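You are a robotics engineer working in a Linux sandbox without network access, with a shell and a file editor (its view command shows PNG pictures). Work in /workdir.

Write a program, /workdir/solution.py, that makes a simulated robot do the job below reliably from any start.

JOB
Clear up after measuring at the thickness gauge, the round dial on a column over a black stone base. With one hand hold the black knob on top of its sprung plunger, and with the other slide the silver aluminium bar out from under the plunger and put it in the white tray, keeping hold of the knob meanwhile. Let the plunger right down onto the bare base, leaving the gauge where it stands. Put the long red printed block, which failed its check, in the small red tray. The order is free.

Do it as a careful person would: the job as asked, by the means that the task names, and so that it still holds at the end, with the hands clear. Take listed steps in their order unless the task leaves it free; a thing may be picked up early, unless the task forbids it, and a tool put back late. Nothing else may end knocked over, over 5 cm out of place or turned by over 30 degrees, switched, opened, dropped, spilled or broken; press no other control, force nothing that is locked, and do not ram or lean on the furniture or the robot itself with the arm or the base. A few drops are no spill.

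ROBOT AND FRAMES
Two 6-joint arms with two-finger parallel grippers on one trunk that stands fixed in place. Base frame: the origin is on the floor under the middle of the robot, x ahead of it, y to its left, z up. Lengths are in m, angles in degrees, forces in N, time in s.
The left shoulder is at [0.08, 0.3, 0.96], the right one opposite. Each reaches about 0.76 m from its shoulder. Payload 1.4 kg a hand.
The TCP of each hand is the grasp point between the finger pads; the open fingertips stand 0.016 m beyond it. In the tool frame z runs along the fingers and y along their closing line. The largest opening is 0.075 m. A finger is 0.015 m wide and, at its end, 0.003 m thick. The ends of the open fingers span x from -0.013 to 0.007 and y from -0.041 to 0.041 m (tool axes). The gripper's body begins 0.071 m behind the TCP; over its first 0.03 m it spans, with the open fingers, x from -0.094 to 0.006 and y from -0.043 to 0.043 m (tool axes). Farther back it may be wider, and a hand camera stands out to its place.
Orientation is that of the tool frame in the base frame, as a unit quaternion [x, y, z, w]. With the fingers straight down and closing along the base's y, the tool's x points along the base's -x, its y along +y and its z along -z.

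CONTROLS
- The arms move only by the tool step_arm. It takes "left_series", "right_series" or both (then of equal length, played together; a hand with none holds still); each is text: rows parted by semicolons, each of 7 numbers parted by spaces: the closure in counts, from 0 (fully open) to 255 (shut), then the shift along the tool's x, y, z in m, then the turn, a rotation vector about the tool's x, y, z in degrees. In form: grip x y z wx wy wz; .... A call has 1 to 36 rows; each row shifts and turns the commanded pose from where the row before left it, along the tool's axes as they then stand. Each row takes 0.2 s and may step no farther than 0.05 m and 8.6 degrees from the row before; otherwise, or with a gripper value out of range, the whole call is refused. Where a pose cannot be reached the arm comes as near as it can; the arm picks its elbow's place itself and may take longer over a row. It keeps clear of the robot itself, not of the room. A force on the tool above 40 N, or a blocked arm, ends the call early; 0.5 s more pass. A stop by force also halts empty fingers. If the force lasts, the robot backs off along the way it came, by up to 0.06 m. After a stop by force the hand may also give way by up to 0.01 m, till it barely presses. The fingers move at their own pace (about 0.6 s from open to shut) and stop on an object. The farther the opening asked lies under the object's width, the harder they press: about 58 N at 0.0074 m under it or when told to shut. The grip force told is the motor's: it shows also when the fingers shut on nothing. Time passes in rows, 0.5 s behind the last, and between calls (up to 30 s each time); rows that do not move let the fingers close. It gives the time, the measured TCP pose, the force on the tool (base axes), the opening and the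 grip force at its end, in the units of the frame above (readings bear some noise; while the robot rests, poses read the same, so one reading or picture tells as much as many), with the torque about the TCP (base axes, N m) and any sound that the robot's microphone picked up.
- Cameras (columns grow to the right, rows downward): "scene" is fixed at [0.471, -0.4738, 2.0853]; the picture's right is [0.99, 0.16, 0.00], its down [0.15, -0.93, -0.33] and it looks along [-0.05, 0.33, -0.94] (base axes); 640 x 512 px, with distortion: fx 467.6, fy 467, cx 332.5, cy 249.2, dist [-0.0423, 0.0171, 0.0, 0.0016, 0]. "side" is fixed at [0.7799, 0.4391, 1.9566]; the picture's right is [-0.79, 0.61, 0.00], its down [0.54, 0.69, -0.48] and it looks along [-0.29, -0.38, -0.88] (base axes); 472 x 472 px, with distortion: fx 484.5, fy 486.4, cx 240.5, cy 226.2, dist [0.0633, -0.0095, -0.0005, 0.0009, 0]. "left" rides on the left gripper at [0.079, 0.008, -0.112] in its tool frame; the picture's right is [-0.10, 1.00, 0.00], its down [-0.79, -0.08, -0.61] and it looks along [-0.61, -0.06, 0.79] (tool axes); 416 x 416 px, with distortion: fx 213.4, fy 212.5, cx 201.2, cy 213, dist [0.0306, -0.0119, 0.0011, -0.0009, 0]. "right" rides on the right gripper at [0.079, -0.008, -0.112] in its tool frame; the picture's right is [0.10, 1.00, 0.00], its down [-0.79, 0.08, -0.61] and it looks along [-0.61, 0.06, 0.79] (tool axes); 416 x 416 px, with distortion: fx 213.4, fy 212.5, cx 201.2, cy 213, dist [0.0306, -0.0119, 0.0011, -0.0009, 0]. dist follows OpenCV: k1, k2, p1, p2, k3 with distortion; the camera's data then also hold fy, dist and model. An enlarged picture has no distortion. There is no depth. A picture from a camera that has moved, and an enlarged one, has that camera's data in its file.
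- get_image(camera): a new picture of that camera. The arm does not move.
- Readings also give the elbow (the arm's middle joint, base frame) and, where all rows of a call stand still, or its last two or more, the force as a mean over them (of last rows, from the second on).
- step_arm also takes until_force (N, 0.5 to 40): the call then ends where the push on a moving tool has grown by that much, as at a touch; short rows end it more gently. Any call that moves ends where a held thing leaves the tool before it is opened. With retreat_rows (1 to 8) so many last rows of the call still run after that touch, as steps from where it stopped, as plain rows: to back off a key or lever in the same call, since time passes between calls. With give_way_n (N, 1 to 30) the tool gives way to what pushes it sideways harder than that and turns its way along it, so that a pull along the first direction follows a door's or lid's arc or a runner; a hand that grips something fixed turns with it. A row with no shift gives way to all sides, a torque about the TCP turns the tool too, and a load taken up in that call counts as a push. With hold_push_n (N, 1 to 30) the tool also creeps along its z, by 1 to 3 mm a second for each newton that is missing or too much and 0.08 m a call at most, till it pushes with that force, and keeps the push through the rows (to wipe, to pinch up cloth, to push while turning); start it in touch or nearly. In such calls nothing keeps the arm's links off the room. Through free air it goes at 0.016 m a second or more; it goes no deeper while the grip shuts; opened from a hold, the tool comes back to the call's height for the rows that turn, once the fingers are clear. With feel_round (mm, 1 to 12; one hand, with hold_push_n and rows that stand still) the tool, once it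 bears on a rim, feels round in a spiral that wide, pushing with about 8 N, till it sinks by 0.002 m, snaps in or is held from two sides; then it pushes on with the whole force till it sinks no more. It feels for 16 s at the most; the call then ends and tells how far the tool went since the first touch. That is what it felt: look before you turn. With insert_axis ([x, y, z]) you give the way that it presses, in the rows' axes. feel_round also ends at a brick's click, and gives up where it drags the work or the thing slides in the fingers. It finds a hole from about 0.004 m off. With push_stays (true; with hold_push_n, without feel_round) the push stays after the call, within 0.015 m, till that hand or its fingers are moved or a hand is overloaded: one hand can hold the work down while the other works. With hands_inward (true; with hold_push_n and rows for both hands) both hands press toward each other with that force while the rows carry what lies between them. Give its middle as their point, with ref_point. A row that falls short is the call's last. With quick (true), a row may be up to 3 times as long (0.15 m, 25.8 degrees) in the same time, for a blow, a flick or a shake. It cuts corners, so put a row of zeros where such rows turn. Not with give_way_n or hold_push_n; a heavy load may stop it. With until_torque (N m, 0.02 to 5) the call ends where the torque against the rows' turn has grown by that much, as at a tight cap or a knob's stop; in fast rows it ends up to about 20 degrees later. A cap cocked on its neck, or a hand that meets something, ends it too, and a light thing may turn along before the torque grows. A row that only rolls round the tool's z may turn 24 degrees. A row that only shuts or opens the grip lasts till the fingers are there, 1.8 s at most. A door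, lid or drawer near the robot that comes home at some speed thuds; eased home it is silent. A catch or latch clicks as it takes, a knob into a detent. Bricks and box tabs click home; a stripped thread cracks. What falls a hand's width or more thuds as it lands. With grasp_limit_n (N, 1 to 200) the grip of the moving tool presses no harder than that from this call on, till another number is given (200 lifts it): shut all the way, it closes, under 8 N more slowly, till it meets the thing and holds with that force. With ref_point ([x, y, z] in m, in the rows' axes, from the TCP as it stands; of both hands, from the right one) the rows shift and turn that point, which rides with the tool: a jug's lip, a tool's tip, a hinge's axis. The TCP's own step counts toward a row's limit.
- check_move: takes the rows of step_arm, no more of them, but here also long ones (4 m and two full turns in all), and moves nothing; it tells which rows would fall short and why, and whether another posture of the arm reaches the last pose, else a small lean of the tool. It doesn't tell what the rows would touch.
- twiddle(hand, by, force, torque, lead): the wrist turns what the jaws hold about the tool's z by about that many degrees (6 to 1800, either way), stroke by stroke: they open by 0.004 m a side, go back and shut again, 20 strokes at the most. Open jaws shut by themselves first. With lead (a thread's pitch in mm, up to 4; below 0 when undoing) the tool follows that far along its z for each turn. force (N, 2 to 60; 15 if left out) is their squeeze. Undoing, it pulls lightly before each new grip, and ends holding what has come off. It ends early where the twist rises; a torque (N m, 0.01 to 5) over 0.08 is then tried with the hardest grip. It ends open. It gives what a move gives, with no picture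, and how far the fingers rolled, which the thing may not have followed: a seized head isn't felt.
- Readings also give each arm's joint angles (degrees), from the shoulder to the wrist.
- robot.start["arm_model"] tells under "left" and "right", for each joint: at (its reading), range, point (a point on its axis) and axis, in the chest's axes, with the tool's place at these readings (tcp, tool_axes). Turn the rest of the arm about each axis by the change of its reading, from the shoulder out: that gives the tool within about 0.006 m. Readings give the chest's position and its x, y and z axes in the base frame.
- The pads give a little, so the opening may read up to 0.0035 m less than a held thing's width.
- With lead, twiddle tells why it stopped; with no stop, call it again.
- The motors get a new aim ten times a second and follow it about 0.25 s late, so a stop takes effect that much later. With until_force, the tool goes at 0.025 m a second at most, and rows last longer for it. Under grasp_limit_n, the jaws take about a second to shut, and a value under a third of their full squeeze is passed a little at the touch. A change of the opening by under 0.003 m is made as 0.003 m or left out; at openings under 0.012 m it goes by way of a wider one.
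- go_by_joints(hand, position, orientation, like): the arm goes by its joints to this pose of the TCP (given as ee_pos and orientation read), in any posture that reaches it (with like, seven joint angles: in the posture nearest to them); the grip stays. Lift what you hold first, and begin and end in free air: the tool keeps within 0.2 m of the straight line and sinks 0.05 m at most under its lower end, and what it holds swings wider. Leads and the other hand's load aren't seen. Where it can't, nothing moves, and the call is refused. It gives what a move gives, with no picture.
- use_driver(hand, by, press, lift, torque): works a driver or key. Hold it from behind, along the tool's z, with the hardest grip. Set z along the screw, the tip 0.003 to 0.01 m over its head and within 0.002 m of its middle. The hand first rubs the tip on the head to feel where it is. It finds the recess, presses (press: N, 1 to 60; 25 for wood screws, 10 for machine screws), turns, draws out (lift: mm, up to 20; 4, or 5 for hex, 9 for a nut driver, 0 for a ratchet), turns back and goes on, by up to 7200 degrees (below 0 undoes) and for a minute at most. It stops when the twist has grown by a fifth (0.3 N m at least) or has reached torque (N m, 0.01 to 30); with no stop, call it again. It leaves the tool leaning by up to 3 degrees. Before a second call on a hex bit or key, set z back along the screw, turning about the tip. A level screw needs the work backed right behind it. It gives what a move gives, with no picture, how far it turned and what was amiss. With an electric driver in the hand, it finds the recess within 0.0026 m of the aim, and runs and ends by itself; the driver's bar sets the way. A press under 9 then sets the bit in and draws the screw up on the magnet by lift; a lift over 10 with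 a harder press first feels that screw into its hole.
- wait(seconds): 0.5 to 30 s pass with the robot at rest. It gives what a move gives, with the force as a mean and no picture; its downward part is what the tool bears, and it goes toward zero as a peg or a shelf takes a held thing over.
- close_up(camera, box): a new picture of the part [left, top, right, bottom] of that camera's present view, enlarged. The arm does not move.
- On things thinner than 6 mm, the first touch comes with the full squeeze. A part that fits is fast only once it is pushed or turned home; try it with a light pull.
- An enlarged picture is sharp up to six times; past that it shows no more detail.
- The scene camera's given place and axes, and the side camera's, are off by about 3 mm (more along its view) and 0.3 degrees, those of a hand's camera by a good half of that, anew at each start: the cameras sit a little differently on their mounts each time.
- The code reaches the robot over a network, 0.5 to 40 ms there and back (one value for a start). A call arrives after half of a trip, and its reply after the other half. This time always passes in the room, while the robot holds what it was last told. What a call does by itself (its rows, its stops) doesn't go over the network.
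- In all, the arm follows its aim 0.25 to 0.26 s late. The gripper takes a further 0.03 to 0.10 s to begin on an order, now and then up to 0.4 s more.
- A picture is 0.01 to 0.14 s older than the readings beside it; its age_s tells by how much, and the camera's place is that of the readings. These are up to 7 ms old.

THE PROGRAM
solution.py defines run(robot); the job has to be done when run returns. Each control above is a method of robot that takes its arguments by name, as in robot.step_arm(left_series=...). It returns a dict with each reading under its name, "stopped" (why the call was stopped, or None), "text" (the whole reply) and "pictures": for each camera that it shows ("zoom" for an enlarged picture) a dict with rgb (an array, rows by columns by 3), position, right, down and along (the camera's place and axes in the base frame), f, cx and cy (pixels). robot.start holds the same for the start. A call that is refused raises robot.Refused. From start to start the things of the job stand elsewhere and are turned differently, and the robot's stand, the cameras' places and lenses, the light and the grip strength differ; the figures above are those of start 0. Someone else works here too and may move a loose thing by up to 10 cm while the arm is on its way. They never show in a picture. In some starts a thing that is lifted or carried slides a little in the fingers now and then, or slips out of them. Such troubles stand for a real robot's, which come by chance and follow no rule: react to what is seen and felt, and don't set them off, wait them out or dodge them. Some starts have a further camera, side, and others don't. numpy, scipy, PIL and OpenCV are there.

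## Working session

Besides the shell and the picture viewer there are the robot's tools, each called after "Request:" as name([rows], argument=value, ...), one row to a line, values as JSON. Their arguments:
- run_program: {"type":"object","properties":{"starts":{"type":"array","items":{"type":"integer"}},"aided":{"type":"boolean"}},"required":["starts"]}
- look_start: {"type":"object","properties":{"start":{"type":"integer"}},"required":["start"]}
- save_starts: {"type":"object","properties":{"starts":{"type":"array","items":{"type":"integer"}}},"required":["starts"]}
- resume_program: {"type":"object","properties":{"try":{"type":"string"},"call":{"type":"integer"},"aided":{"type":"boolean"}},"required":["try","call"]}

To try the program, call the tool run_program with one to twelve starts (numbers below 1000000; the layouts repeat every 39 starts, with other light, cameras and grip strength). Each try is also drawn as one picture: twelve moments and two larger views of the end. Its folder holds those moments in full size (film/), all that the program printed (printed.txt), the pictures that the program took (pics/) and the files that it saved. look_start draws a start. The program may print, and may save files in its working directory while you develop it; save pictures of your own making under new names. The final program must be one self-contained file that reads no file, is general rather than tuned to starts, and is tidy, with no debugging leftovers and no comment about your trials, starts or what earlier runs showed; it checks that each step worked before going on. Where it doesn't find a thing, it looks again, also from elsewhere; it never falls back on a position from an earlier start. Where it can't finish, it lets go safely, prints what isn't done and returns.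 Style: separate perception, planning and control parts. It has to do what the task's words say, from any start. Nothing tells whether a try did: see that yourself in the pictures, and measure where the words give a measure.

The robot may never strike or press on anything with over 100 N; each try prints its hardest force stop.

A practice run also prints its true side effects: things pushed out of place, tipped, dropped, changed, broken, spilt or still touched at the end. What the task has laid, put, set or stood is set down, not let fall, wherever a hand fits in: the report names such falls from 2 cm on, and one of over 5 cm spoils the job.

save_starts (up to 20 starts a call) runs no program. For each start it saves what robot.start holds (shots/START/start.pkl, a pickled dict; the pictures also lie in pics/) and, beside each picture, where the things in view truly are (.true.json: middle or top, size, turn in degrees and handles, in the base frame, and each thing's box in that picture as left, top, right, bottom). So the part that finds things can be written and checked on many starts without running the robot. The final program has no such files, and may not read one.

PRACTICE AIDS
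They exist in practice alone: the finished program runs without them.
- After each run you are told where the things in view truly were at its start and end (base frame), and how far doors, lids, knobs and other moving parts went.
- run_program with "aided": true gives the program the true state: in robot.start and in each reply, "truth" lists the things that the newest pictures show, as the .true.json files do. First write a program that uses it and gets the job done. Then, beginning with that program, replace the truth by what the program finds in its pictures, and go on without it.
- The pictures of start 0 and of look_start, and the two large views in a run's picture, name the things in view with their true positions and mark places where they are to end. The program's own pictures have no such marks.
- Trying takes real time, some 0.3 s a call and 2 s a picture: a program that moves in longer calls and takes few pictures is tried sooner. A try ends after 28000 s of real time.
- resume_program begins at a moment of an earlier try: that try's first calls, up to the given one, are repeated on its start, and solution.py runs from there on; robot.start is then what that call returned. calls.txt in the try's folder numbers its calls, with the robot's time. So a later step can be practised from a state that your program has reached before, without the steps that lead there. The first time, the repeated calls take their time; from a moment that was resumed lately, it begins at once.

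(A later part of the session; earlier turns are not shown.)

Request:
run_program(starts=[118,122,126,136,153,155,149,144], aided=true)

```text
start 118: the program ran to its end; ended at 364 s after 318 calls; force stops 0; side effects: flake tray was pushed out of place; profile is still touched; picture: runs/011_start118/film.png
truly, at the start (base frame, m): thickness gauge lifting knob middle [0.547, 0.03, 1.087], slid to 0.0195 (shut 0.0, open 0.04); profile offcut middle [0.552, 0.04, 0.91], turned -90.0 degrees; flake tray middle [0.576, 0.287, 0.88], turned 107.0 degrees; rough printed block middle [0.62, -0.092, 0.872], turned -135.0 degrees; red parts tray middle [0.727, -0.277, 0.873], turned -67.0 degrees; thickness gauge zero button middle [0.53, 0.03, 1.003], slid to -0.0 (shut 0.0, open 0.003); thickness gauge middle [0.58, 0.03, 0.975], turned -90.0 degrees; assembly bench prints drawer middle [0.696, -0.42, 0.745], slid to 0.0 (shut 0.0, open 0.33); assembly bench fittings drawer middle [0.696, 0.13, 0.745], slid to 0.0 (shut 0.0, open 0.33); thickness gauge power switch middle [0.61, 0.03, 1.037], turned to -12.0 degrees (shut -12.0, open 12.0); printed gear middle [0.81, 0.32, 0.869], turned -90.0 degrees; battery cell middle [0.815, -0.41, 0.869], turned -90.0 degrees; ribbon roll middle [0.83, -0.29, 0.881], turned -90.0 degrees; printed knob middle [0.8, -0.12, 0.871], turned -90.0 degrees; ribbon roll middle [0.83, -0.2, 0.881], turned -90.0 degrees; printed housing middle [0.83, 0.41, 0.869], turned -90.0 degrees
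truly, at the end (base frame, m): thickness gauge lifting knob middle [0.547, 0.03, 1.067], slid to -0.0 (shut 0.0, open 0.04); profile offcut middle [0.353, 0.298, 1.003], turned -1.0 degrees; flake tray middle [0.337, 0.112, 0.02], turned -6.0 degrees; rough printed block middle [0.725, -0.28, 0.876], turned -158.0 degrees; red parts tray middle [0.727, -0.278, 0.873], turned -68.0 degrees; thickness gauge zero button middle [0.53, 0.03, 1.003], slid to -0.0 (shut 0.0, open 0.003); thickness gauge middle [0.58, 0.03, 0.975], turned -90.0 degrees; thickness gauge power switch middle [0.61, 0.03, 1.037], turned to -12.0 degrees (shut -12.0, open 12.0)
truly, parts that move: thickness gauge lifting knob slides from 0 (shut) to 40 (open) mm: 19.5 at the start, -0 to 33.8 on the way, -0 at the end; thickness gauge zero button slides from 0 (shut) to 3 (open) mm: -0 at the start, -0 to -0 on the way, -0 at the end; assembly bench prints drawer slides from 0 (shut) to 330 (open) mm: 0 at the start, 0 to 0 on the way, 0 at the end; assembly bench fittings drawer slides from 0 (shut) to 330 (open) mm: 0 at the start, 0 to 0 on the way, 0 at the end; thickness gauge power switch turns from -12 (shut) to 12 (open) degrees: -12 at the start, -12 to -12 on the way, -12 at the end; tag printer print button slides from 0 (shut) to 3 (open) mm: -0 at the start, -0 to -0 on the way, -0 at the end; second printed roller bearing slides from 0 (shut) to 6 (open) mm: 0 at the start, 0 to 0 on the way, 0 at the end; first printed roller bearing slides from 0 (shut) to 6 (open) mm: 0 at the start, 0 to 0 on the way, 0 at the end
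  44.2 the right arm was stopped: stopped in row 1 (right hand): the held thing left the tool; th
 111.9 the right arm was stopped: stopped in row 8 (right hand): the held thing left the tool; th
 250.5 something is in the way of the left hand
 271.1 something is in the way of the left hand
 288.5 something is in the way of the left hand
 310.6 something is in the way of the left hand
 315.4 the white tray is not where it was
 338.2 something is in the way of the left hand
 342.8 the white tray is not where it was
NOT DONE putting the bar in the white tray the white tray is not where it was
 342.8 there is no good place for the bar
 342.8 there is no good place for the bar
 342.8 there is no good place for the bar
 342.8 there is no good place for the bar
 342.8 there is no good place for the bar
NOT DONE freeing the left hand there is no good place for the bar

start 122: the program ran to its end; ended at 171 s after 145 calls; force stops 0; side effects: none; picture: runs/011_start122/film.png
truly, at the start (base frame, m): thickness gauge lifting knob middle [0.497, 0.08, 1.087], slid to 0.0195 (shut 0.0, open 0.04); profile offcut middle [0.502, 0.09, 0.91], turned -90.0 degrees; flake tray middle [0.563, 0.304, 0.88], turned 153.0 degrees; rough printed block middle [0.566, -0.276, 0.872], turned 180.0 degrees; red parts tray middle [0.483, -0.324, 0.873], turned 174.0 degrees; thickness gauge middle [0.53, 0.08, 0.975], turned -90.0 degrees; assembly bench prints drawer middle [0.646, -0.37, 0.745], slid to 0.0 (shut 0.0, open 0.33); assembly bench fittings drawer middle [0.646, 0.18, 0.745], slid to 0.0 (shut 0.0, open 0.33); thickness gauge power switch middle [0.56, 0.08, 1.037], turned to -12.0 degrees (shut -12.0, open 12.0); printed gear middle [0.76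, 0.37, 0.869], turned -90.0 degrees; battery cell middle [0.765, -0.36, 0.869], turned -90.0 degrees; ribbon roll middle [0.78, -0.24, 0.881], turned -90.0 degrees; first printed roller bearing middle [0.79, 0.28, 0.879], slid to 0.0 (shut 0.0, open 0.006); printed roller middle [0.79, 0.28, 0.868], turned -90.0 degrees; battery cell middle [0.765, -0.45, 0.869], turned -90.0 degrees; printed bracket middle [0.75, 0.12, 0.877], turned -90.0 degrees
truly, at the end (base frame, m): thickness gauge lifting knob middle [0.497, 0.08, 1.067], slid to -0.0 (shut 0.0, open 0.04); profile offcut middle [0.566, 0.307, 0.874], turned 27.0 degrees; flake tray middle [0.563, 0.304, 0.88], turned 153.0 degrees; rough printed block middle [0.483, -0.325, 0.876], turned 85.0 degrees; red parts tray middle [0.484, -0.325, 0.873], turned 174.0 degrees; thickness gauge zero button middle [0.48, 0.08, 1.003], slid to -0.0 (shut 0.0, open 0.003); thickness gauge middle [0.53, 0.08, 0.975], turned -90.0 degrees; thickness gauge power switch middle [0.56, 0.08, 1.037], turned to -12.0 degrees (shut -12.0, open 12.0); assembly bench prints drawer middle [0.646, -0.37, 0.745], slid to 0.0 (shut 0.0, open 0.33); assembly bench fittings drawer middle [0.646, 0.18, 0.745], slid to 0.0 (shut 0.0, open 0.33); printed gear middle [0.76, 0.37, 0.869], turned -90.0 degrees
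truly, parts that move: thickness gauge lifting knob slides from 0 (shut) to 40 (open) mm: 19.5 at the start, -0 to 31 on the way, -0 at the end; assembly bench prints drawer slides from 0 (shut) to 330 (open) mm: 0 at the start, 0 to 0 on the way, 0 at the end; assembly bench fittings drawer slides from 0 (shut) to 330 (open) mm: 0 at the start, 0 to 0 on the way, 0 at the end; thickness gauge power switch turns from -12 (shut) to 12 (open) degrees: -12 at the start, -12 to -12 on the way, -12 at the end; first printed roller bearing slides from 0 (shut) to 6 (open) mm: 0 at the start, 0 to 0 on the way, 0 at the end; second printed roller bearing slides from 0 (shut) to 6 (open) mm: 0 at the start, 0 to 0 on the way, 0 at the end; thickness gauge zero button slides from 0 (shut) to 3 (open) mm: -0 at the start, -0 to -0 on the way, -0 at the end; third printed roller bearing slides from 0 (shut) to 6 (open) mm: 0 at the start, 0 to 0 on the way, 0 at the end

start 126: the program ran to its end; ended at 161 s after 135 calls; force stops 0; side effects: none; picture: runs/011_start126/film.png
truly, at the start (base frame, m): thickness gauge lifting knob middle [0.497, 0.03, 1.087], slid to 0.0195 (shut 0.0, open 0.04); profile offcut middle [0.502, 0.04, 0.91], turned -90.0 degrees; flake tray middle [0.597, 0.24, 0.88], turned -29.0 degrees; rough printed block middle [0.59, -0.21, 0.872], turned 160.0 degrees; red parts tray middle [0.544, -0.462, 0.873], turned 17.0 degrees; thickness gauge middle [0.53, 0.03, 0.975], turned -90.0 degrees; thickness gauge zero button middle [0.48, 0.03, 1.003], slid to -0.0 (shut 0.0, open 0.003); assembly bench prints drawer middle [0.646, -0.42, 0.745], slid to 0.0 (shut 0.0, open 0.33); assembly bench fittings drawer middle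 [0.646, 0.13, 0.745], slid to 0.0 (shut 0.0, open 0.33); thickness gauge power switch middle [0.56, 0.03, 1.037], turned to -12.0 degrees (shut -12.0, open 12.0); printed gear middle [0.76, 0.32, 0.869], turned -90.0 degrees; ribbon roll middle [0.78, -0.29, 0.881], turned -90.0 degrees; battery cell middle [0.765, -0.41, 0.869], turned -90.0 degrees; ribbon roll middle [0.78, -0.2, 0.881], turned -90.0 degrees; printed knob middle [0.75, -0.12, 0.871], turned -90.0 degrees; printed housing middle [0.78, 0.41, 0.869], turned -90.0 degrees
truly, at the end (base frame, m): thickness gauge lifting knob middle [0.497, 0.03, 1.067], slid to -0.0 (shut 0.0, open 0.04); profile offcut middle [0.601, 0.243, 0.874], turned 25.0 degrees; flake tray middle [0.597, 0.24, 0.88], turned -29.0 degrees; rough printed block middle [0.548, -0.464, 0.876], turned 108.0 degrees; red parts tray middle [0.546, -0.461, 0.873], turned 16.0 degrees; thickness gauge zero button middle [0.48, 0.03, 1.003], slid to -0.0 (shut 0.0, open 0.003); thickness gauge power switch middle [0.56, 0.03, 1.037], turned to -12.0 degrees (shut -12.0, open 12.0); thickness gauge middle [0.53, 0.03, 0.975], turned -90.0 degrees; assembly bench prints drawer middle [0.646, -0.42, 0.745], slid to 0.0 (shut 0.0, open 0.33); assembly bench fittings drawer middle [0.646, 0.13, 0.745], slid to 0.0 (shut 0.0, open 0.33)
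truly, parts that move: thickness gauge lifting knob slides from 0 (shut) to 40 (open) mm: 19.5 at the start, -0 to 32.1 on the way, -0 at the end; thickness gauge zero button slides from 0 (shut) to 3 (open) mm: -0 at the start, -0 to -0 on the way, -0 at the end; assembly bench prints drawer slides from 0 (shut) to 330 (open) mm: 0 at the start, 0 to 0 on the way, 0 at the end; assembly bench fittings drawer slides from 0 (shut) to 330 (open) mm: 0 at the start, 0 to 0 on the way, 0 at the end; thickness gauge power switch turns from -12 (shut) to 12 (open) degrees: -12 at the start, -12 to -12 on the way, -12 at the end; second printed roller bearing slides from 0 (shut) to 6 (open) mm: 0 at the start, 0 to 0 on the way, 0 at the end; first printed roller bearing slides from 0 (shut) to 6 (open) mm: 0 at the start, 0 to 0 on the way, 0 at the end; third printed roller bearing slides from 0 (shut) to 6 (open) mm: 0 at the start, 0 to 0 on the way, 0 at the end

start 136: the program ran to its end; ended at 156 s after 138 calls; force stops 0; side effects: none; picture: runs/011_start136/film.png
truly, at the start (base frame, m): thickness gauge lifting knob middle [0.497, -0.02, 1.087], slid to 0.0195 (shut 0.0, open 0.04); profile offcut middle [0.502, -0.01, 0.91], turned -90.0 degrees; flake tray middle [0.582, 0.236, 0.88], turned -84.0 degrees; rough printed block middle [0.646, -0.352, 0.872], turned 164.0 degrees; red parts tray middle [0.607, -0.247, 0.873], turned 15.0 degrees; thickness gauge middle [0.53, -0.02, 0.975], turned -90.0 degrees; thickness gauge zero button middle [0.48, -0.02, 1.003], slid to -0.0 (shut 0.0, open 0.003); assembly bench prints drawer middle [0.646, -0.47, 0.745], slid to 0.0 (shut 0.0, open 0.33); thickness gauge power switch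 middle [0.56, -0.02, 1.037], turned to -12.0 degrees (shut -12.0, open 12.0); assembly bench fittings drawer middle [0.646, 0.08, 0.745], slid to 0.0 (shut 0.0, open 0.33); printed gear middle [0.76, 0.27, 0.869], turned -90.0 degrees; printed knob middle [0.75, -0.17, 0.871], turned -90.0 degrees; ribbon roll middle [0.78, -0.34, 0.881], turned -90.0 degrees; ribbon roll middle [0.78, -0.25, 0.881], turned -90.0 degrees; printed housing middle [0.78, 0.36, 0.869], turned -90.0 degrees; battery cell middle [0.765, -0.46, 0.869], turned -90.0 degrees
truly, at the end (base frame, m): thickness gauge lifting knob middle [0.497, -0.02, 1.067], slid to -0.0 (shut 0.0, open 0.04); profile offcut middle [0.584, 0.236, 0.874], turned -30.0 degrees; flake tray middle [0.582, 0.236, 0.88], turned -84.0 degrees; rough printed block middle [0.615, -0.242, 0.876], turned 106.0 degrees; red parts tray middle [0.614, -0.246, 0.873], turned 16.0 degrees; thickness gauge zero button middle [0.48, -0.02, 1.003], slid to -0.0 (shut 0.0, open 0.003); thickness gauge middle [0.53, -0.02, 0.975], turned -90.0 degrees; thickness gauge power switch middle [0.56, -0.02, 1.037], turned to -12.0 degrees (shut -12.0, open 12.0); assembly bench prints drawer middle [0.646, -0.47, 0.745], slid to 0.0 (shut 0.0, open 0.33)
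truly, parts that move: thickness gauge lifting knob slides from 0 (shut) to 40 (open) mm: 19.5 at the start, -0 to 32.8 on the way, -0 at the end; thickness gauge zero button slides from 0 (shut) to 3 (open) mm: -0 at the start, -0 to -0 on the way, -0 at the end; assembly bench prints drawer slides from 0 (shut) to 330 (open) mm: 0 at the start, 0 to 0 on the way, 0 at the end; thickness gauge power switch turns from -12 (shut) to 12 (open) degrees: -12 at the start, -12 to -12 on the way, -12 at the end; assembly bench fittings drawer slides from 0 (shut) to 330 (open) mm: 0 at the start, 0 to 0 on the way, 0 at the end; tag printer power switch turns from -12 (shut) to 12 (open) degrees: -12 at the start, -12 to -12 on the way, -12 at the end; second printed roller bearing slides from 0 (shut) to 6 (open) mm: 0 at the start, 0 to 0 on the way, 0 at the end; first printed roller bearing slides from 0 (shut) to 6 (open) mm: 0 at the start, 0 to 0 on the way, 0 at the end

start 153: the program ran to its end; ended at 245 s after 195 calls; force stops 0; side effects: none; picture: runs/011_start153/film.png
truly, at the start (base frame, m): thickness gauge lifting knob middle [0.547, 0.08, 1.087], slid to 0.0195 (shut 0.0, open 0.04); profile offcut middle [0.552, 0.09, 0.91], turned -90.0 degrees; flake tray middle [0.677, 0.423, 0.88], turned 93.0 degrees; rough printed block middle [0.728, -0.179, 0.872], turned 60.0 degrees; red parts tray middle [0.659, -0.312, 0.873], turned -65.0 degrees; thickness gauge zero button middle [0.53, 0.08, 1.003], slid to -0.0 (shut 0.0, open 0.003); thickness gauge middle [0.58, 0.08, 0.975], turned -90.0 degrees; assembly bench prints drawer middle [0.696, -0.37, 0.745], slid to 0.0 (shut 0.0, open 0.33); thickness gauge power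 switch middle [0.61, 0.08, 1.037], turned to -12.0 degrees (shut -12.0, open 12.0); assembly bench fittings drawer middle [0.696, 0.18, 0.745], slid to 0.0 (shut 0.0, open 0.33); printed gear middle [0.81, 0.37, 0.869], turned -90.0 degrees; battery cell middle [0.815, -0.36, 0.869], turned -90.0 degrees; ribbon roll middle [0.83, -0.24, 0.881], turned -90.0 degrees; printed bracket middle [0.8, 0.12, 0.877], turned -90.0 degrees; battery cell middle [0.815, -0.45, 0.869], turned -90.0 degrees; first printed roller bearing middle [0.84, 0.28, 0.879], slid to 0.0 (shut 0.0, open 0.006)
truly, at the end (base frame, m): thickness gauge lifting knob middle [0.547, 0.08, 1.067], slid to -0.0 (shut 0.0, open 0.04); profile offcut middle [0.675, 0.425, 0.874], turned 33.0 degrees; flake tray middle [0.677, 0.423, 0.88], turned 93.0 degrees; rough printed block middle [0.658, -0.314, 0.876], turned -157.0 degrees; red parts tray middle [0.659, -0.312, 0.873], turned -65.0 degrees; thickness gauge zero button middle [0.53, 0.08, 1.003], slid to -0.0 (shut 0.0, open 0.003); thickness gauge middle [0.58, 0.08, 0.975], turned -90.0 degrees; thickness gauge power switch middle [0.61, 0.08, 1.037], turned to -12.0 degrees (shut -12.0, open 12.0)
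truly, parts that move: thickness gauge lifting knob slides from 0 (shut) to 40 (open) mm: 19.5 at the start, -0 to 33 on the way, -0 at the end; thickness gauge zero button slides from 0 (shut) to 3 (open) mm: -0 at the start, -0 to -0 on the way, -0 at the end; assembly bench prints drawer slides from 0 (shut) to 330 (open) mm: 0 at the start, 0 to 0 on the way, 0 at the end; thickness gauge power switch turns from -12 (shut) to 12 (open) degrees: -12 at the start, -12 to -12 on the way, -12 at the end; assembly bench fittings drawer slides from 0 (shut) to 330 (open) mm: 0 at the start, 0 to 0 on the way, 0 at the end; first printed roller bearing slides from 0 (shut) to 6 (open) mm: 0 at the start, 0 to 0 on the way, 0 at the end; second printed roller bearing slides from 0 (shut) to 6 (open) mm: 0 at the start, 0 to 0 on the way, 0 at the end; third printed roller bearing slides from 0 (shut) to 6 (open) mm: 0 at the start, 0 to 0 on the way, 0 at the end

start 155: the program ran to its end; ended at 139 s after 109 calls; force stops 0; side effects: none; picture: runs/011_start155/film.png
truly, at the start (base frame, m): thickness gauge lifting knob middle [0.547, -0.02, 1.087], slid to 0.0195 (shut 0.0, open 0.04); profile offcut middle [0.552, -0.01, 0.91], turned -90.0 degrees; flake tray middle [0.665, 0.287, 0.88], turned 101.0 degrees; rough printed block middle [0.722, -0.261, 0.872], turned 140.0 degrees; red parts tray middle [0.693, -0.372, 0.873], turned -20.0 degrees; thickness gauge zero button middle [0.53, -0.02, 1.003], slid to -0.0 (shut 0.0, open 0.003); thickness gauge middle [0.58, -0.02, 0.975], turned -90.0 degrees; assembly bench prints drawer middle [0.696, -0.47, 0.745], slid to 0.0 (shut 0.0, open 0.33); thickness gauge power switch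 middle [0.61, -0.02, 1.037], turned to -12.0 degrees (shut -12.0, open 12.0); assembly bench fittings drawer middle [0.696, 0.08, 0.745], slid to 0.0 (shut 0.0, open 0.33); printed gear middle [0.81, 0.27, 0.869], turned -90.0 degrees; printed knob middle [0.8, -0.17, 0.871], turned -90.0 degrees; ribbon roll middle [0.83, -0.34, 0.881], turned -90.0 degrees; ribbon roll middle [0.83, -0.25, 0.881], turned -90.0 degrees; printed housing middle [0.83, 0.36, 0.869], turned -90.0 degrees; battery cell middle [0.815, -0.46, 0.869], turned -90.0 degrees
truly, at the end (base frame, m): thickness gauge lifting knob middle [0.547, -0.02, 1.087], slid to 0.0195 (shut 0.0, open 0.04); profile offcut middle [0.553, -0.01, 0.91], turned -90.0 degrees; flake tray middle [0.665, 0.287, 0.88], turned 101.0 degrees; rough printed block middle [0.699, -0.375, 0.876], turned 70.0 degrees; red parts tray middle [0.7, -0.375, 0.873], turned -17.0 degrees; thickness gauge middle [0.58, -0.02, 0.975], turned -90.0 degrees; thickness gauge zero button middle [0.531, -0.02, 1.003], slid to -0.0 (shut 0.0, open 0.003); thickness gauge power switch middle [0.61, -0.02, 1.037], turned to -12.0 degrees (shut -12.0, open 12.0); printed bracket middle [0.8, 0.02, 0.877], turned -90.0 degrees; assembly bench fittings drawer middle [0.696, 0.08, 0.745], slid to 0.0 (shut 0.0, open 0.33); second printed roller bearing middle [0.83, 0.09, 0.879], slid to 0.0 (shut 0.0, open 0.006); printed roller middle [0.83, 0.09, 0.868], turned -90.0 degrees; first printed roller bearing middle [0.84, 0.18, 0.879], slid to 0.0 (shut 0.0, open 0.006); printed roller middle [0.84, 0.18, 0.868], turned -90.0 degrees; test cube middle [0.87, -0.04, 0.87], turned -90.0 degrees; layer-shifted test cube middle [0.851, -0.092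, 0.87], turned -81.0 degrees
truly, parts that move: thickness gauge lifting knob slides from 0 (shut) to 40 (open) mm: 19.5 at the start, 19.5 to 19.5 on the way, 19.5 at the end; thickness gauge zero button slides from 0 (shut) to 3 (open) mm: -0 at the start, -0 to -0 on the way, -0 at the end; assembly bench prints drawer slides from 0 (shut) to 330 (open) mm: 0 at the start, 0 to 0 on the way, 0 at the end; thickness gauge power switch turns from -12 (shut) to 12 (open) degrees: -12 at the start, -12 to -12 on the way, -12 at the end; assembly bench fittings drawer slides from 0 (shut) to 330 (open) mm: 0 at the start, 0 to 0 on the way, 0 at the end; cell tester cradle spring contact slides from 0 (shut) to 5 (open) mm: -0 at the start, -0 to -0 on the way, -0 at the end; second printed roller bearing slides from 0 (shut) to 6 (open) mm: 0 at the start, 0 to 0 on the way, 0 at the end; first printed roller bearing slides from 0 (shut) to 6 (open) mm: 0 at the start, 0 to 0 on the way, 0 at the end
  84.5 the gauge is not where it was
  84.5 the left arm has no free way
  88.4 the gauge is not where it was
  95.2 the gauge is not where it was
 101.5 the gauge is not where it was
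 109.5 the gauge is not where it was
 120.3 the gauge is not where it was
 120.3 the left arm has no free way
 128.2 the gauge is not where it was
 128.2 the left arm has no free way
NOT DONE putting the bar in the white tray the gauge is not where it was
 136.0 the left arm has no free way
 136.0 the left arm has no free way
 136.0 the left arm has no free way
 136.0 the left arm has no free way
 136.0 the left arm has no free way
 136.0 the left arm has no free way
 136.0 the left arm has no free way
 136.0 the left arm has no free way
 136.0 the left arm has no free way
 136.0 the left arm has no free way
NOT DONE drawing back the left arm the left arm has no free way

start 149: the program ran to its end; ended at 265 s after 245 calls; force stops 0; side effects: none; picture: runs/011_start149/film.png
truly, at the start (base frame, m): thickness gauge lifting knob middle [0.547, -0.32, 1.087], slid to 0.0195 (shut 0.0, open 0.04); profile offcut middle [0.552, -0.31, 0.91], turned -90.0 degrees; flake tray middle [0.611, -0.04, 0.88], turned 111.0 degrees; rough printed block middle [0.554, -0.512, 0.872], turned 37.0 degrees; red parts tray middle [0.647, -0.713, 0.873], turned 24.0 degrees; thickness gauge middle [0.58, -0.32, 0.975], turned -90.0 degrees; assembly bench swatches drawer middle [0.696, 0.33, 0.745], slid to 0.0 (shut 0.0, open 0.33); thickness gauge power switch middle [0.61, -0.32, 1.037], turned to -12.0 degrees (shut -12.0, open 12.0); flexible printed bumper middle [0.8, 0.27, 0.87]; flexible printed bumper middle [0.8, 0.37, 0.87]; assembly bench fittings drawer middle [0.696, -0.22, 0.745], slid to 0.0 (shut 0.0, open 0.33)
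truly, at the end (base frame, m): thickness gauge lifting knob middle [0.547, -0.32, 1.067], slid to -0.0 (shut 0.0, open 0.04); profile offcut middle [0.661, -0.067, 0.893], turned -21.0 degrees; flake tray middle [0.644, -0.06, 0.88], turned 107.0 degrees; rough printed block middle [0.554, -0.512, 0.872], turned 37.0 degrees; red parts tray middle [0.647, -0.713, 0.873], turned 24.0 degrees; thickness gauge zero button middle [0.53, -0.32, 1.003], slid to -0.0 (shut 0.0, open 0.003); thickness gauge middle [0.58, -0.32, 0.975], turned -90.0 degrees; thickness gauge power switch middle [0.61, -0.32, 1.037], turned to -12.0 degrees (shut -12.0, open 12.0); assembly bench swatches drawer middle [0.696, 0.33, 0.745], slid to 0.0 (shut 0.0, open 0.33)
truly, parts that move: thickness gauge lifting knob slides from 0 (shut) to 40 (open) mm: 19.5 at the start, -0 to 37.2 on the way, -0 at the end; assembly bench swatches drawer slides from 0 (shut) to 330 (open) mm: 0 at the start, 0 to 0 on the way, 0 at the end; thickness gauge power switch turns from -12 (shut) to 12 (open) degrees: -12 at the start, -12 to -12 on the way, -12 at the end; assembly bench fittings drawer slides from 0 (shut) to 330 (open) mm: 0 at the start, 0 to 0 on the way, 0 at the end; second printed roller bearing slides from 0 (shut) to 6 (open) mm: 0 at the start, 0 to 0 on the way, 0 at the end; thickness gauge zero button slides from 0 (shut) to 3 (open) mm: -0 at the start, -0 to -0 on the way, -0 at the end; first printed roller bearing slides from 0 (shut) to 6 (open) mm: 0 at the start, 0 to 0 on the way, 0 at the end; third printed roller bearing slides from 0 (shut) to 6 (open) mm: 0 at the start, 0 to 0 on the way, 0 at the end
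   4.3 the block or the red tray is out of reach
   4.3 the block or the red tray is out of reach
   4.3 the block or the red tray is out of reach
   4.3 the block or the red tray is out of reach
   4.3 the block or the red tray is out of reach
   4.3 the block or the red tray is out of reach
   4.3 the block or the red tray is out of reach
NOT DONE putting the block in the red tray the block or the red tray is out of reach
 152.7 something is in the way of the left hand
 173.2 something is in the way of the left hand
 190.0 something is in the way of the left hand
 208.9 something is in the way of the left hand
 221.8 the left arm does not reach that far

start 144: the program ran to its end; ended at 165 s after 142 calls; force stops 0; side effects: none; picture: runs/011_start144/film.png
truly, at the start (base frame, m): thickness gauge lifting knob middle [0.547, 0.03, 1.087], slid to 0.0195 (shut 0.0, open 0.04); profile offcut middle [0.552, 0.04, 0.91], turned -90.0 degrees; flake tray middle [0.616, 0.287, 0.88], turned 130.0 degrees; rough printed block middle [0.591, -0.23, 0.872], turned -77.0 degrees; red parts tray middle [0.672, -0.434, 0.873], turned 124.0 degrees; thickness gauge zero button middle [0.53, 0.03, 1.003], slid to -0.0 (shut 0.0, open 0.003); thickness gauge middle [0.58, 0.03, 0.975], turned -90.0 degrees; assembly bench prints drawer middle [0.696, -0.42, 0.745], slid to 0.0 (shut 0.0, open 0.33); assembly bench fittings drawer middle [0.696, 0.13, 0.745], slid to 0.0 (shut 0.0, open 0.33); thickness gauge power switch middle [0.61, 0.03, 1.037], turned to -12.0 degrees (shut -12.0, open 12.0); printed gear middle [0.81, 0.32, 0.869], turned -90.0 degrees; battery cell middle [0.815, -0.41, 0.869], turned -90.0 degrees; ribbon roll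 middle [0.83, -0.29, 0.881], turned -90.0 degrees; printed knob middle [0.8, -0.12, 0.871], turned -90.0 degrees; ribbon roll middle [0.83, -0.2, 0.881], turned -90.0 degrees; printed housing middle [0.83, 0.41, 0.869], turned -90.0 degrees
truly, at the end (base frame, m): thickness gauge lifting knob middle [0.547, 0.03, 1.067], slid to -0.0 (shut 0.0, open 0.04); profile offcut middle [0.62, 0.288, 0.874], turned 10.0 degrees; flake tray middle [0.616, 0.287, 0.88], turned 130.0 degrees; rough printed block middle [0.671, -0.439, 0.876], turned -145.0 degrees; red parts tray middle [0.672, -0.436, 0.873], turned 125.0 degrees; thickness gauge zero button middle [0.53, 0.03, 1.003], slid to -0.0 (shut 0.0, open 0.003); thickness gauge middle [0.58, 0.03, 0.975], turned -90.0 degrees; thickness gauge power switch middle [0.61, 0.03, 1.037], turned to -12.0 degrees (shut -12.0, open 12.0)
truly, parts that move: thickness gauge lifting knob slides from 0 (shut) to 40 (open) mm: 19.5 at the start, -0 to 31.9 on the way, -0 at the end; thickness gauge zero button slides from 0 (shut) to 3 (open) mm: -0 at the start, -0 to -0 on the way, -0 at the end; assembly bench prints drawer slides from 0 (shut) to 330 (open) mm: 0 at the start, 0 to 0 on the way, 0 at the end; assembly bench fittings drawer slides from 0 (shut) to 330 (open) mm: 0 at the start, 0 to 0 on the way, 0 at the end; thickness gauge power switch turns from -12 (shut) to 12 (open) degrees: -12 at the start, -12 to -12 on the way, -12 at the end; second printed roller bearing slides from 0 (shut) to 6 (open) mm: 0 at the start, 0 to 0 on the way, 0 at the end; first printed roller bearing slides from 0 (shut) to 6 (open) mm: 0 at the start, 0 to 0 on the way, 0 at the end; third printed roller bearing slides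 from 0 (shut) to 6 (open) mm: 0 at the start, 0 to 0 on the way, 0 at the end
```

```bash
cd /workdir/dev; grep -v "examine\|locate" ../runs/011_start118/log.txt | cut -c1-190 | sed 's/  */ /g' | awk '$1>20 && $1<48 || $1>100 && $1<116 || $1>225 && $1<275'
```

```text
 20.7 mount right 0.76 [ 0.5 -1.7 1. ]
 20.7 look#12 r block 1 [0.82] [201] corr [ 1.6 0.7 -4. ] [-0.9 0.4 -1.1] own [-0.1 -0.2 0.4]
 20.7 plan choose_grasp w70 o75 hp[90. 44.] x0
 25.3 look#14 r block 1 [0.84] [276] corr [1.1 0.4 0.5] [-0.6 0.1 -0.1] own [-0.2 -0.1 -0. ]
 25.3 align r block
 26.5 creep r 1 len 6 off [1.1] F [4.5, 1.6, 0.3]
 29.4 settle r 3 [ 0.7 -0.5 1.5] -> [-0.3 -0.3 -1. ] 0.4
 29.4 look#15 r block 1 [0.82] [294] corr [-1.2 2.3 -0.9] [-0.1 0.2 0.3] own [ 0.1 -0.4 -0.1]
 32.4 settle r 3 [ 1. -3. -0.2] -> [ 0.3 -0.4 -0.1] 0.8
 32.4 look#16 r block 1 [0.82] [304] corr [-0. -0. 0.2] [ 0. -0. 0.] own [ 0.1 0. -0. ]
 32.4 descend r 
 35.5 creep r 3 len 16 off [0.3 0.8 1.5] F [4.9, 1.0, 1.4]
 38.3 settle r 2 [0.6 0.2 3.8] -> [-0. -0.4 3.2] 1.1
 38.3 creep r 3 len 6 off [0.2 2.2 1. ] F [1.8, -0.5, -0.9]
 38.3 take r block
 39.7 grip r (40,) 69.3 34.8
 41.6 lay r red tray
 41.6 stop_over r red tray
 44.2 !! stopped in row 1 (right hand): the held thing left the tool; the commanded pose is now the measured one ['stopped: stopped in row 1 (right hand): the held thing left the tool; th
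 44.2 SETBACK the right arm was stopped: stopped in row 1 (right hand): the held thing left the tool; the commanded pose is now the measured one
 44.2 recover l 
 44.2 recover r 
 102.0 creep r 2 len 11 off [0.6 0.8] F [-1.4, -0.5, 1.4]
 103.0 settle r 1 [ 0.3 0.8 -0.3] -> [ 0.5 -0.2 0. ] 0.6
 103.0 look#35 r block 1 [0.85] [260] corr [ 0.5 -0.7 -0.8] [-0. 0.3 -0.1] own [-0.2 0.1 0. ]
 103.0 descend r 
 105.1 creep r 2 len 15 off [0.8 1. ] F [0.2, -0.9, 1.6]
 106.1 creep r 1 len 8 off [1.1] F [1.7, 0.6, 2.8]
 106.1 take r block
 107.6 grip r (40,) 69.2 35.3
 109.6 lay r red tray
 111.9 !! stopped in row 8 (right hand): the held thing left the tool; the commanded pose is now the measured one ['stopped: stopped in row 8 (right hand): the held thing left the tool; th
 111.9 SETBACK the right arm was stopped: stopped in row 8 (right hand): the held thing left the tool; the commanded pose is now the measured one
 111.9 recover l 
 111.9 recover r 
 113.2 put r block,red tray
 113.2 pick r block,red tray
 113.2 plan choose_grasp w70 o75 hp[-90. 39.] x0
 228.6 look#61 l white tray 1 [0.72 0.46] [384 45] corr [ 1.5 -6.7 0.4] [-0.4 -0.1 -0.6] own [-0.3 0.2 -0.1 0.1 -0.5 0.2 -0.1 0.4 0. ]
 228.6 align l white tray
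 231.6 creep l 2 len 15 off [3.7 1.3] F [-3.2, 0.6, -1.6]
 231.6 look#63 l white tray 1 [0.67 0.44] [442 14] corr [ 0.7 -0.8 0.4] [-0. -0.1 0.1] own [-0.9 -0. -0.6 -0. 1.2 0. -0. 0.1 -0.1]
 235.2 creep l 3 len 4 off [1.5 2.6 1.5] F [5.3, -1.7, -0.6]
 236.2 settle l 1 [-0.8 -0.3 3. ] -> [-0.7 -0.8 1.9] 0.8
 236.2 look#65 l white tray 1 [0.62 0.2 ] [451 13] corr [-0.3 2.5 -1.1] [-0.1 0.2 0.3] own [-0.1 -0. 0.1 0. 0. -0. -0. -0.3 -0.1]
 237.8 settle l 1 [-0.5 -3.6 3. ] -> [-1.8 -0.2 -0.1] 0.7
 237.8 look#67 l white tray 1 [0.6 0.2] [469 31] corr [-0. -0. -0.5] [0.2 0.1 0.1] own [ 0.4 0. 0.4 0. -0.7 0. -0.1 0.1 -0.1]
 237.8 descend l 
 239.5 creep l 1 len 9 off [0.7] F [7.6, -2.4, 0.2]
 243.3 settle l 1 [-1.8 -0.7 -6.4] -> [-0.2 -1.4 -3. ] 1.0
 243.3 creep l 4 len 19 off [0.3 0.5 1.6 1.4] F [1.6, 1.0, 1.2]
 249.2 settle l 2 [ -0. -0.7 -13.6] -> [ 0.1 -0.4 -12.8] 4.3
 249.2 creep l 6 len 21 off [0.1 0.5 0.3 0.2 0.8 0.5] F [-1.7, 1.1, 6.1]
 250.5 SETBACK something is in the way of the left hand
 250.5 recover l 
 252.6 recover r 
 252.6 put l bar,white tray
 252.6 lay l white tray
 254.7 look#69 l white tray 1 [0.59 0.6 ] [482 29] corr [4.8 0. 1.5] [-0.1 -0.3 0.2] own [ 0.3 0.1 -0.4 0.1 -1. 0.1 -2.8 -0. -1.6]
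 254.7 align l white tray
 257.6 creep l 2 len 12 off [2.9 2.6] F [1.1, -0.3, -2.2]
 258.5 settle l 1 [ 0.6 -0.4 3.1] -> [ 0.1 -0.4 1.1] 0.5
 258.5 look#71 l white tray 1 [0.65 0.32] [480 16] corr [ 0. 0.6 -0.1] [0.1 0.1 0.1] own [-0.5 -0. 0. 0. 0.5 -0. -0.1 -0. -0.1]
 258.5 descend l 
 260.2 creep l 1 len 8 off [1.] F [7.2, -2.3, 0.3]
 265.0 settle l 1 [-0.8 0.2 -4.5] -> [-0.9 0.4 -2.4] 0.8
 265.0 creep l 5 len 21 off [0.8 1. 1.3 0.7 0.9] F [-2.3, -0.1, 1.5]
 269.7 settle l 2 [-2.5 -1.1 -9.1] -> [-2.4 -1.1 -8.9] 3.0
 269.7 creep l 5 len 21 off [1.5 1.3 2.5 1.9 2.4] F [-3.3, 0.4, 5.7]
 271.1 SETBACK something is in the way of the left hand
 271.1 recover l 
 273.1 recover r 
 273.1 put l bar,white tray
 273.1 lay l white tray
```

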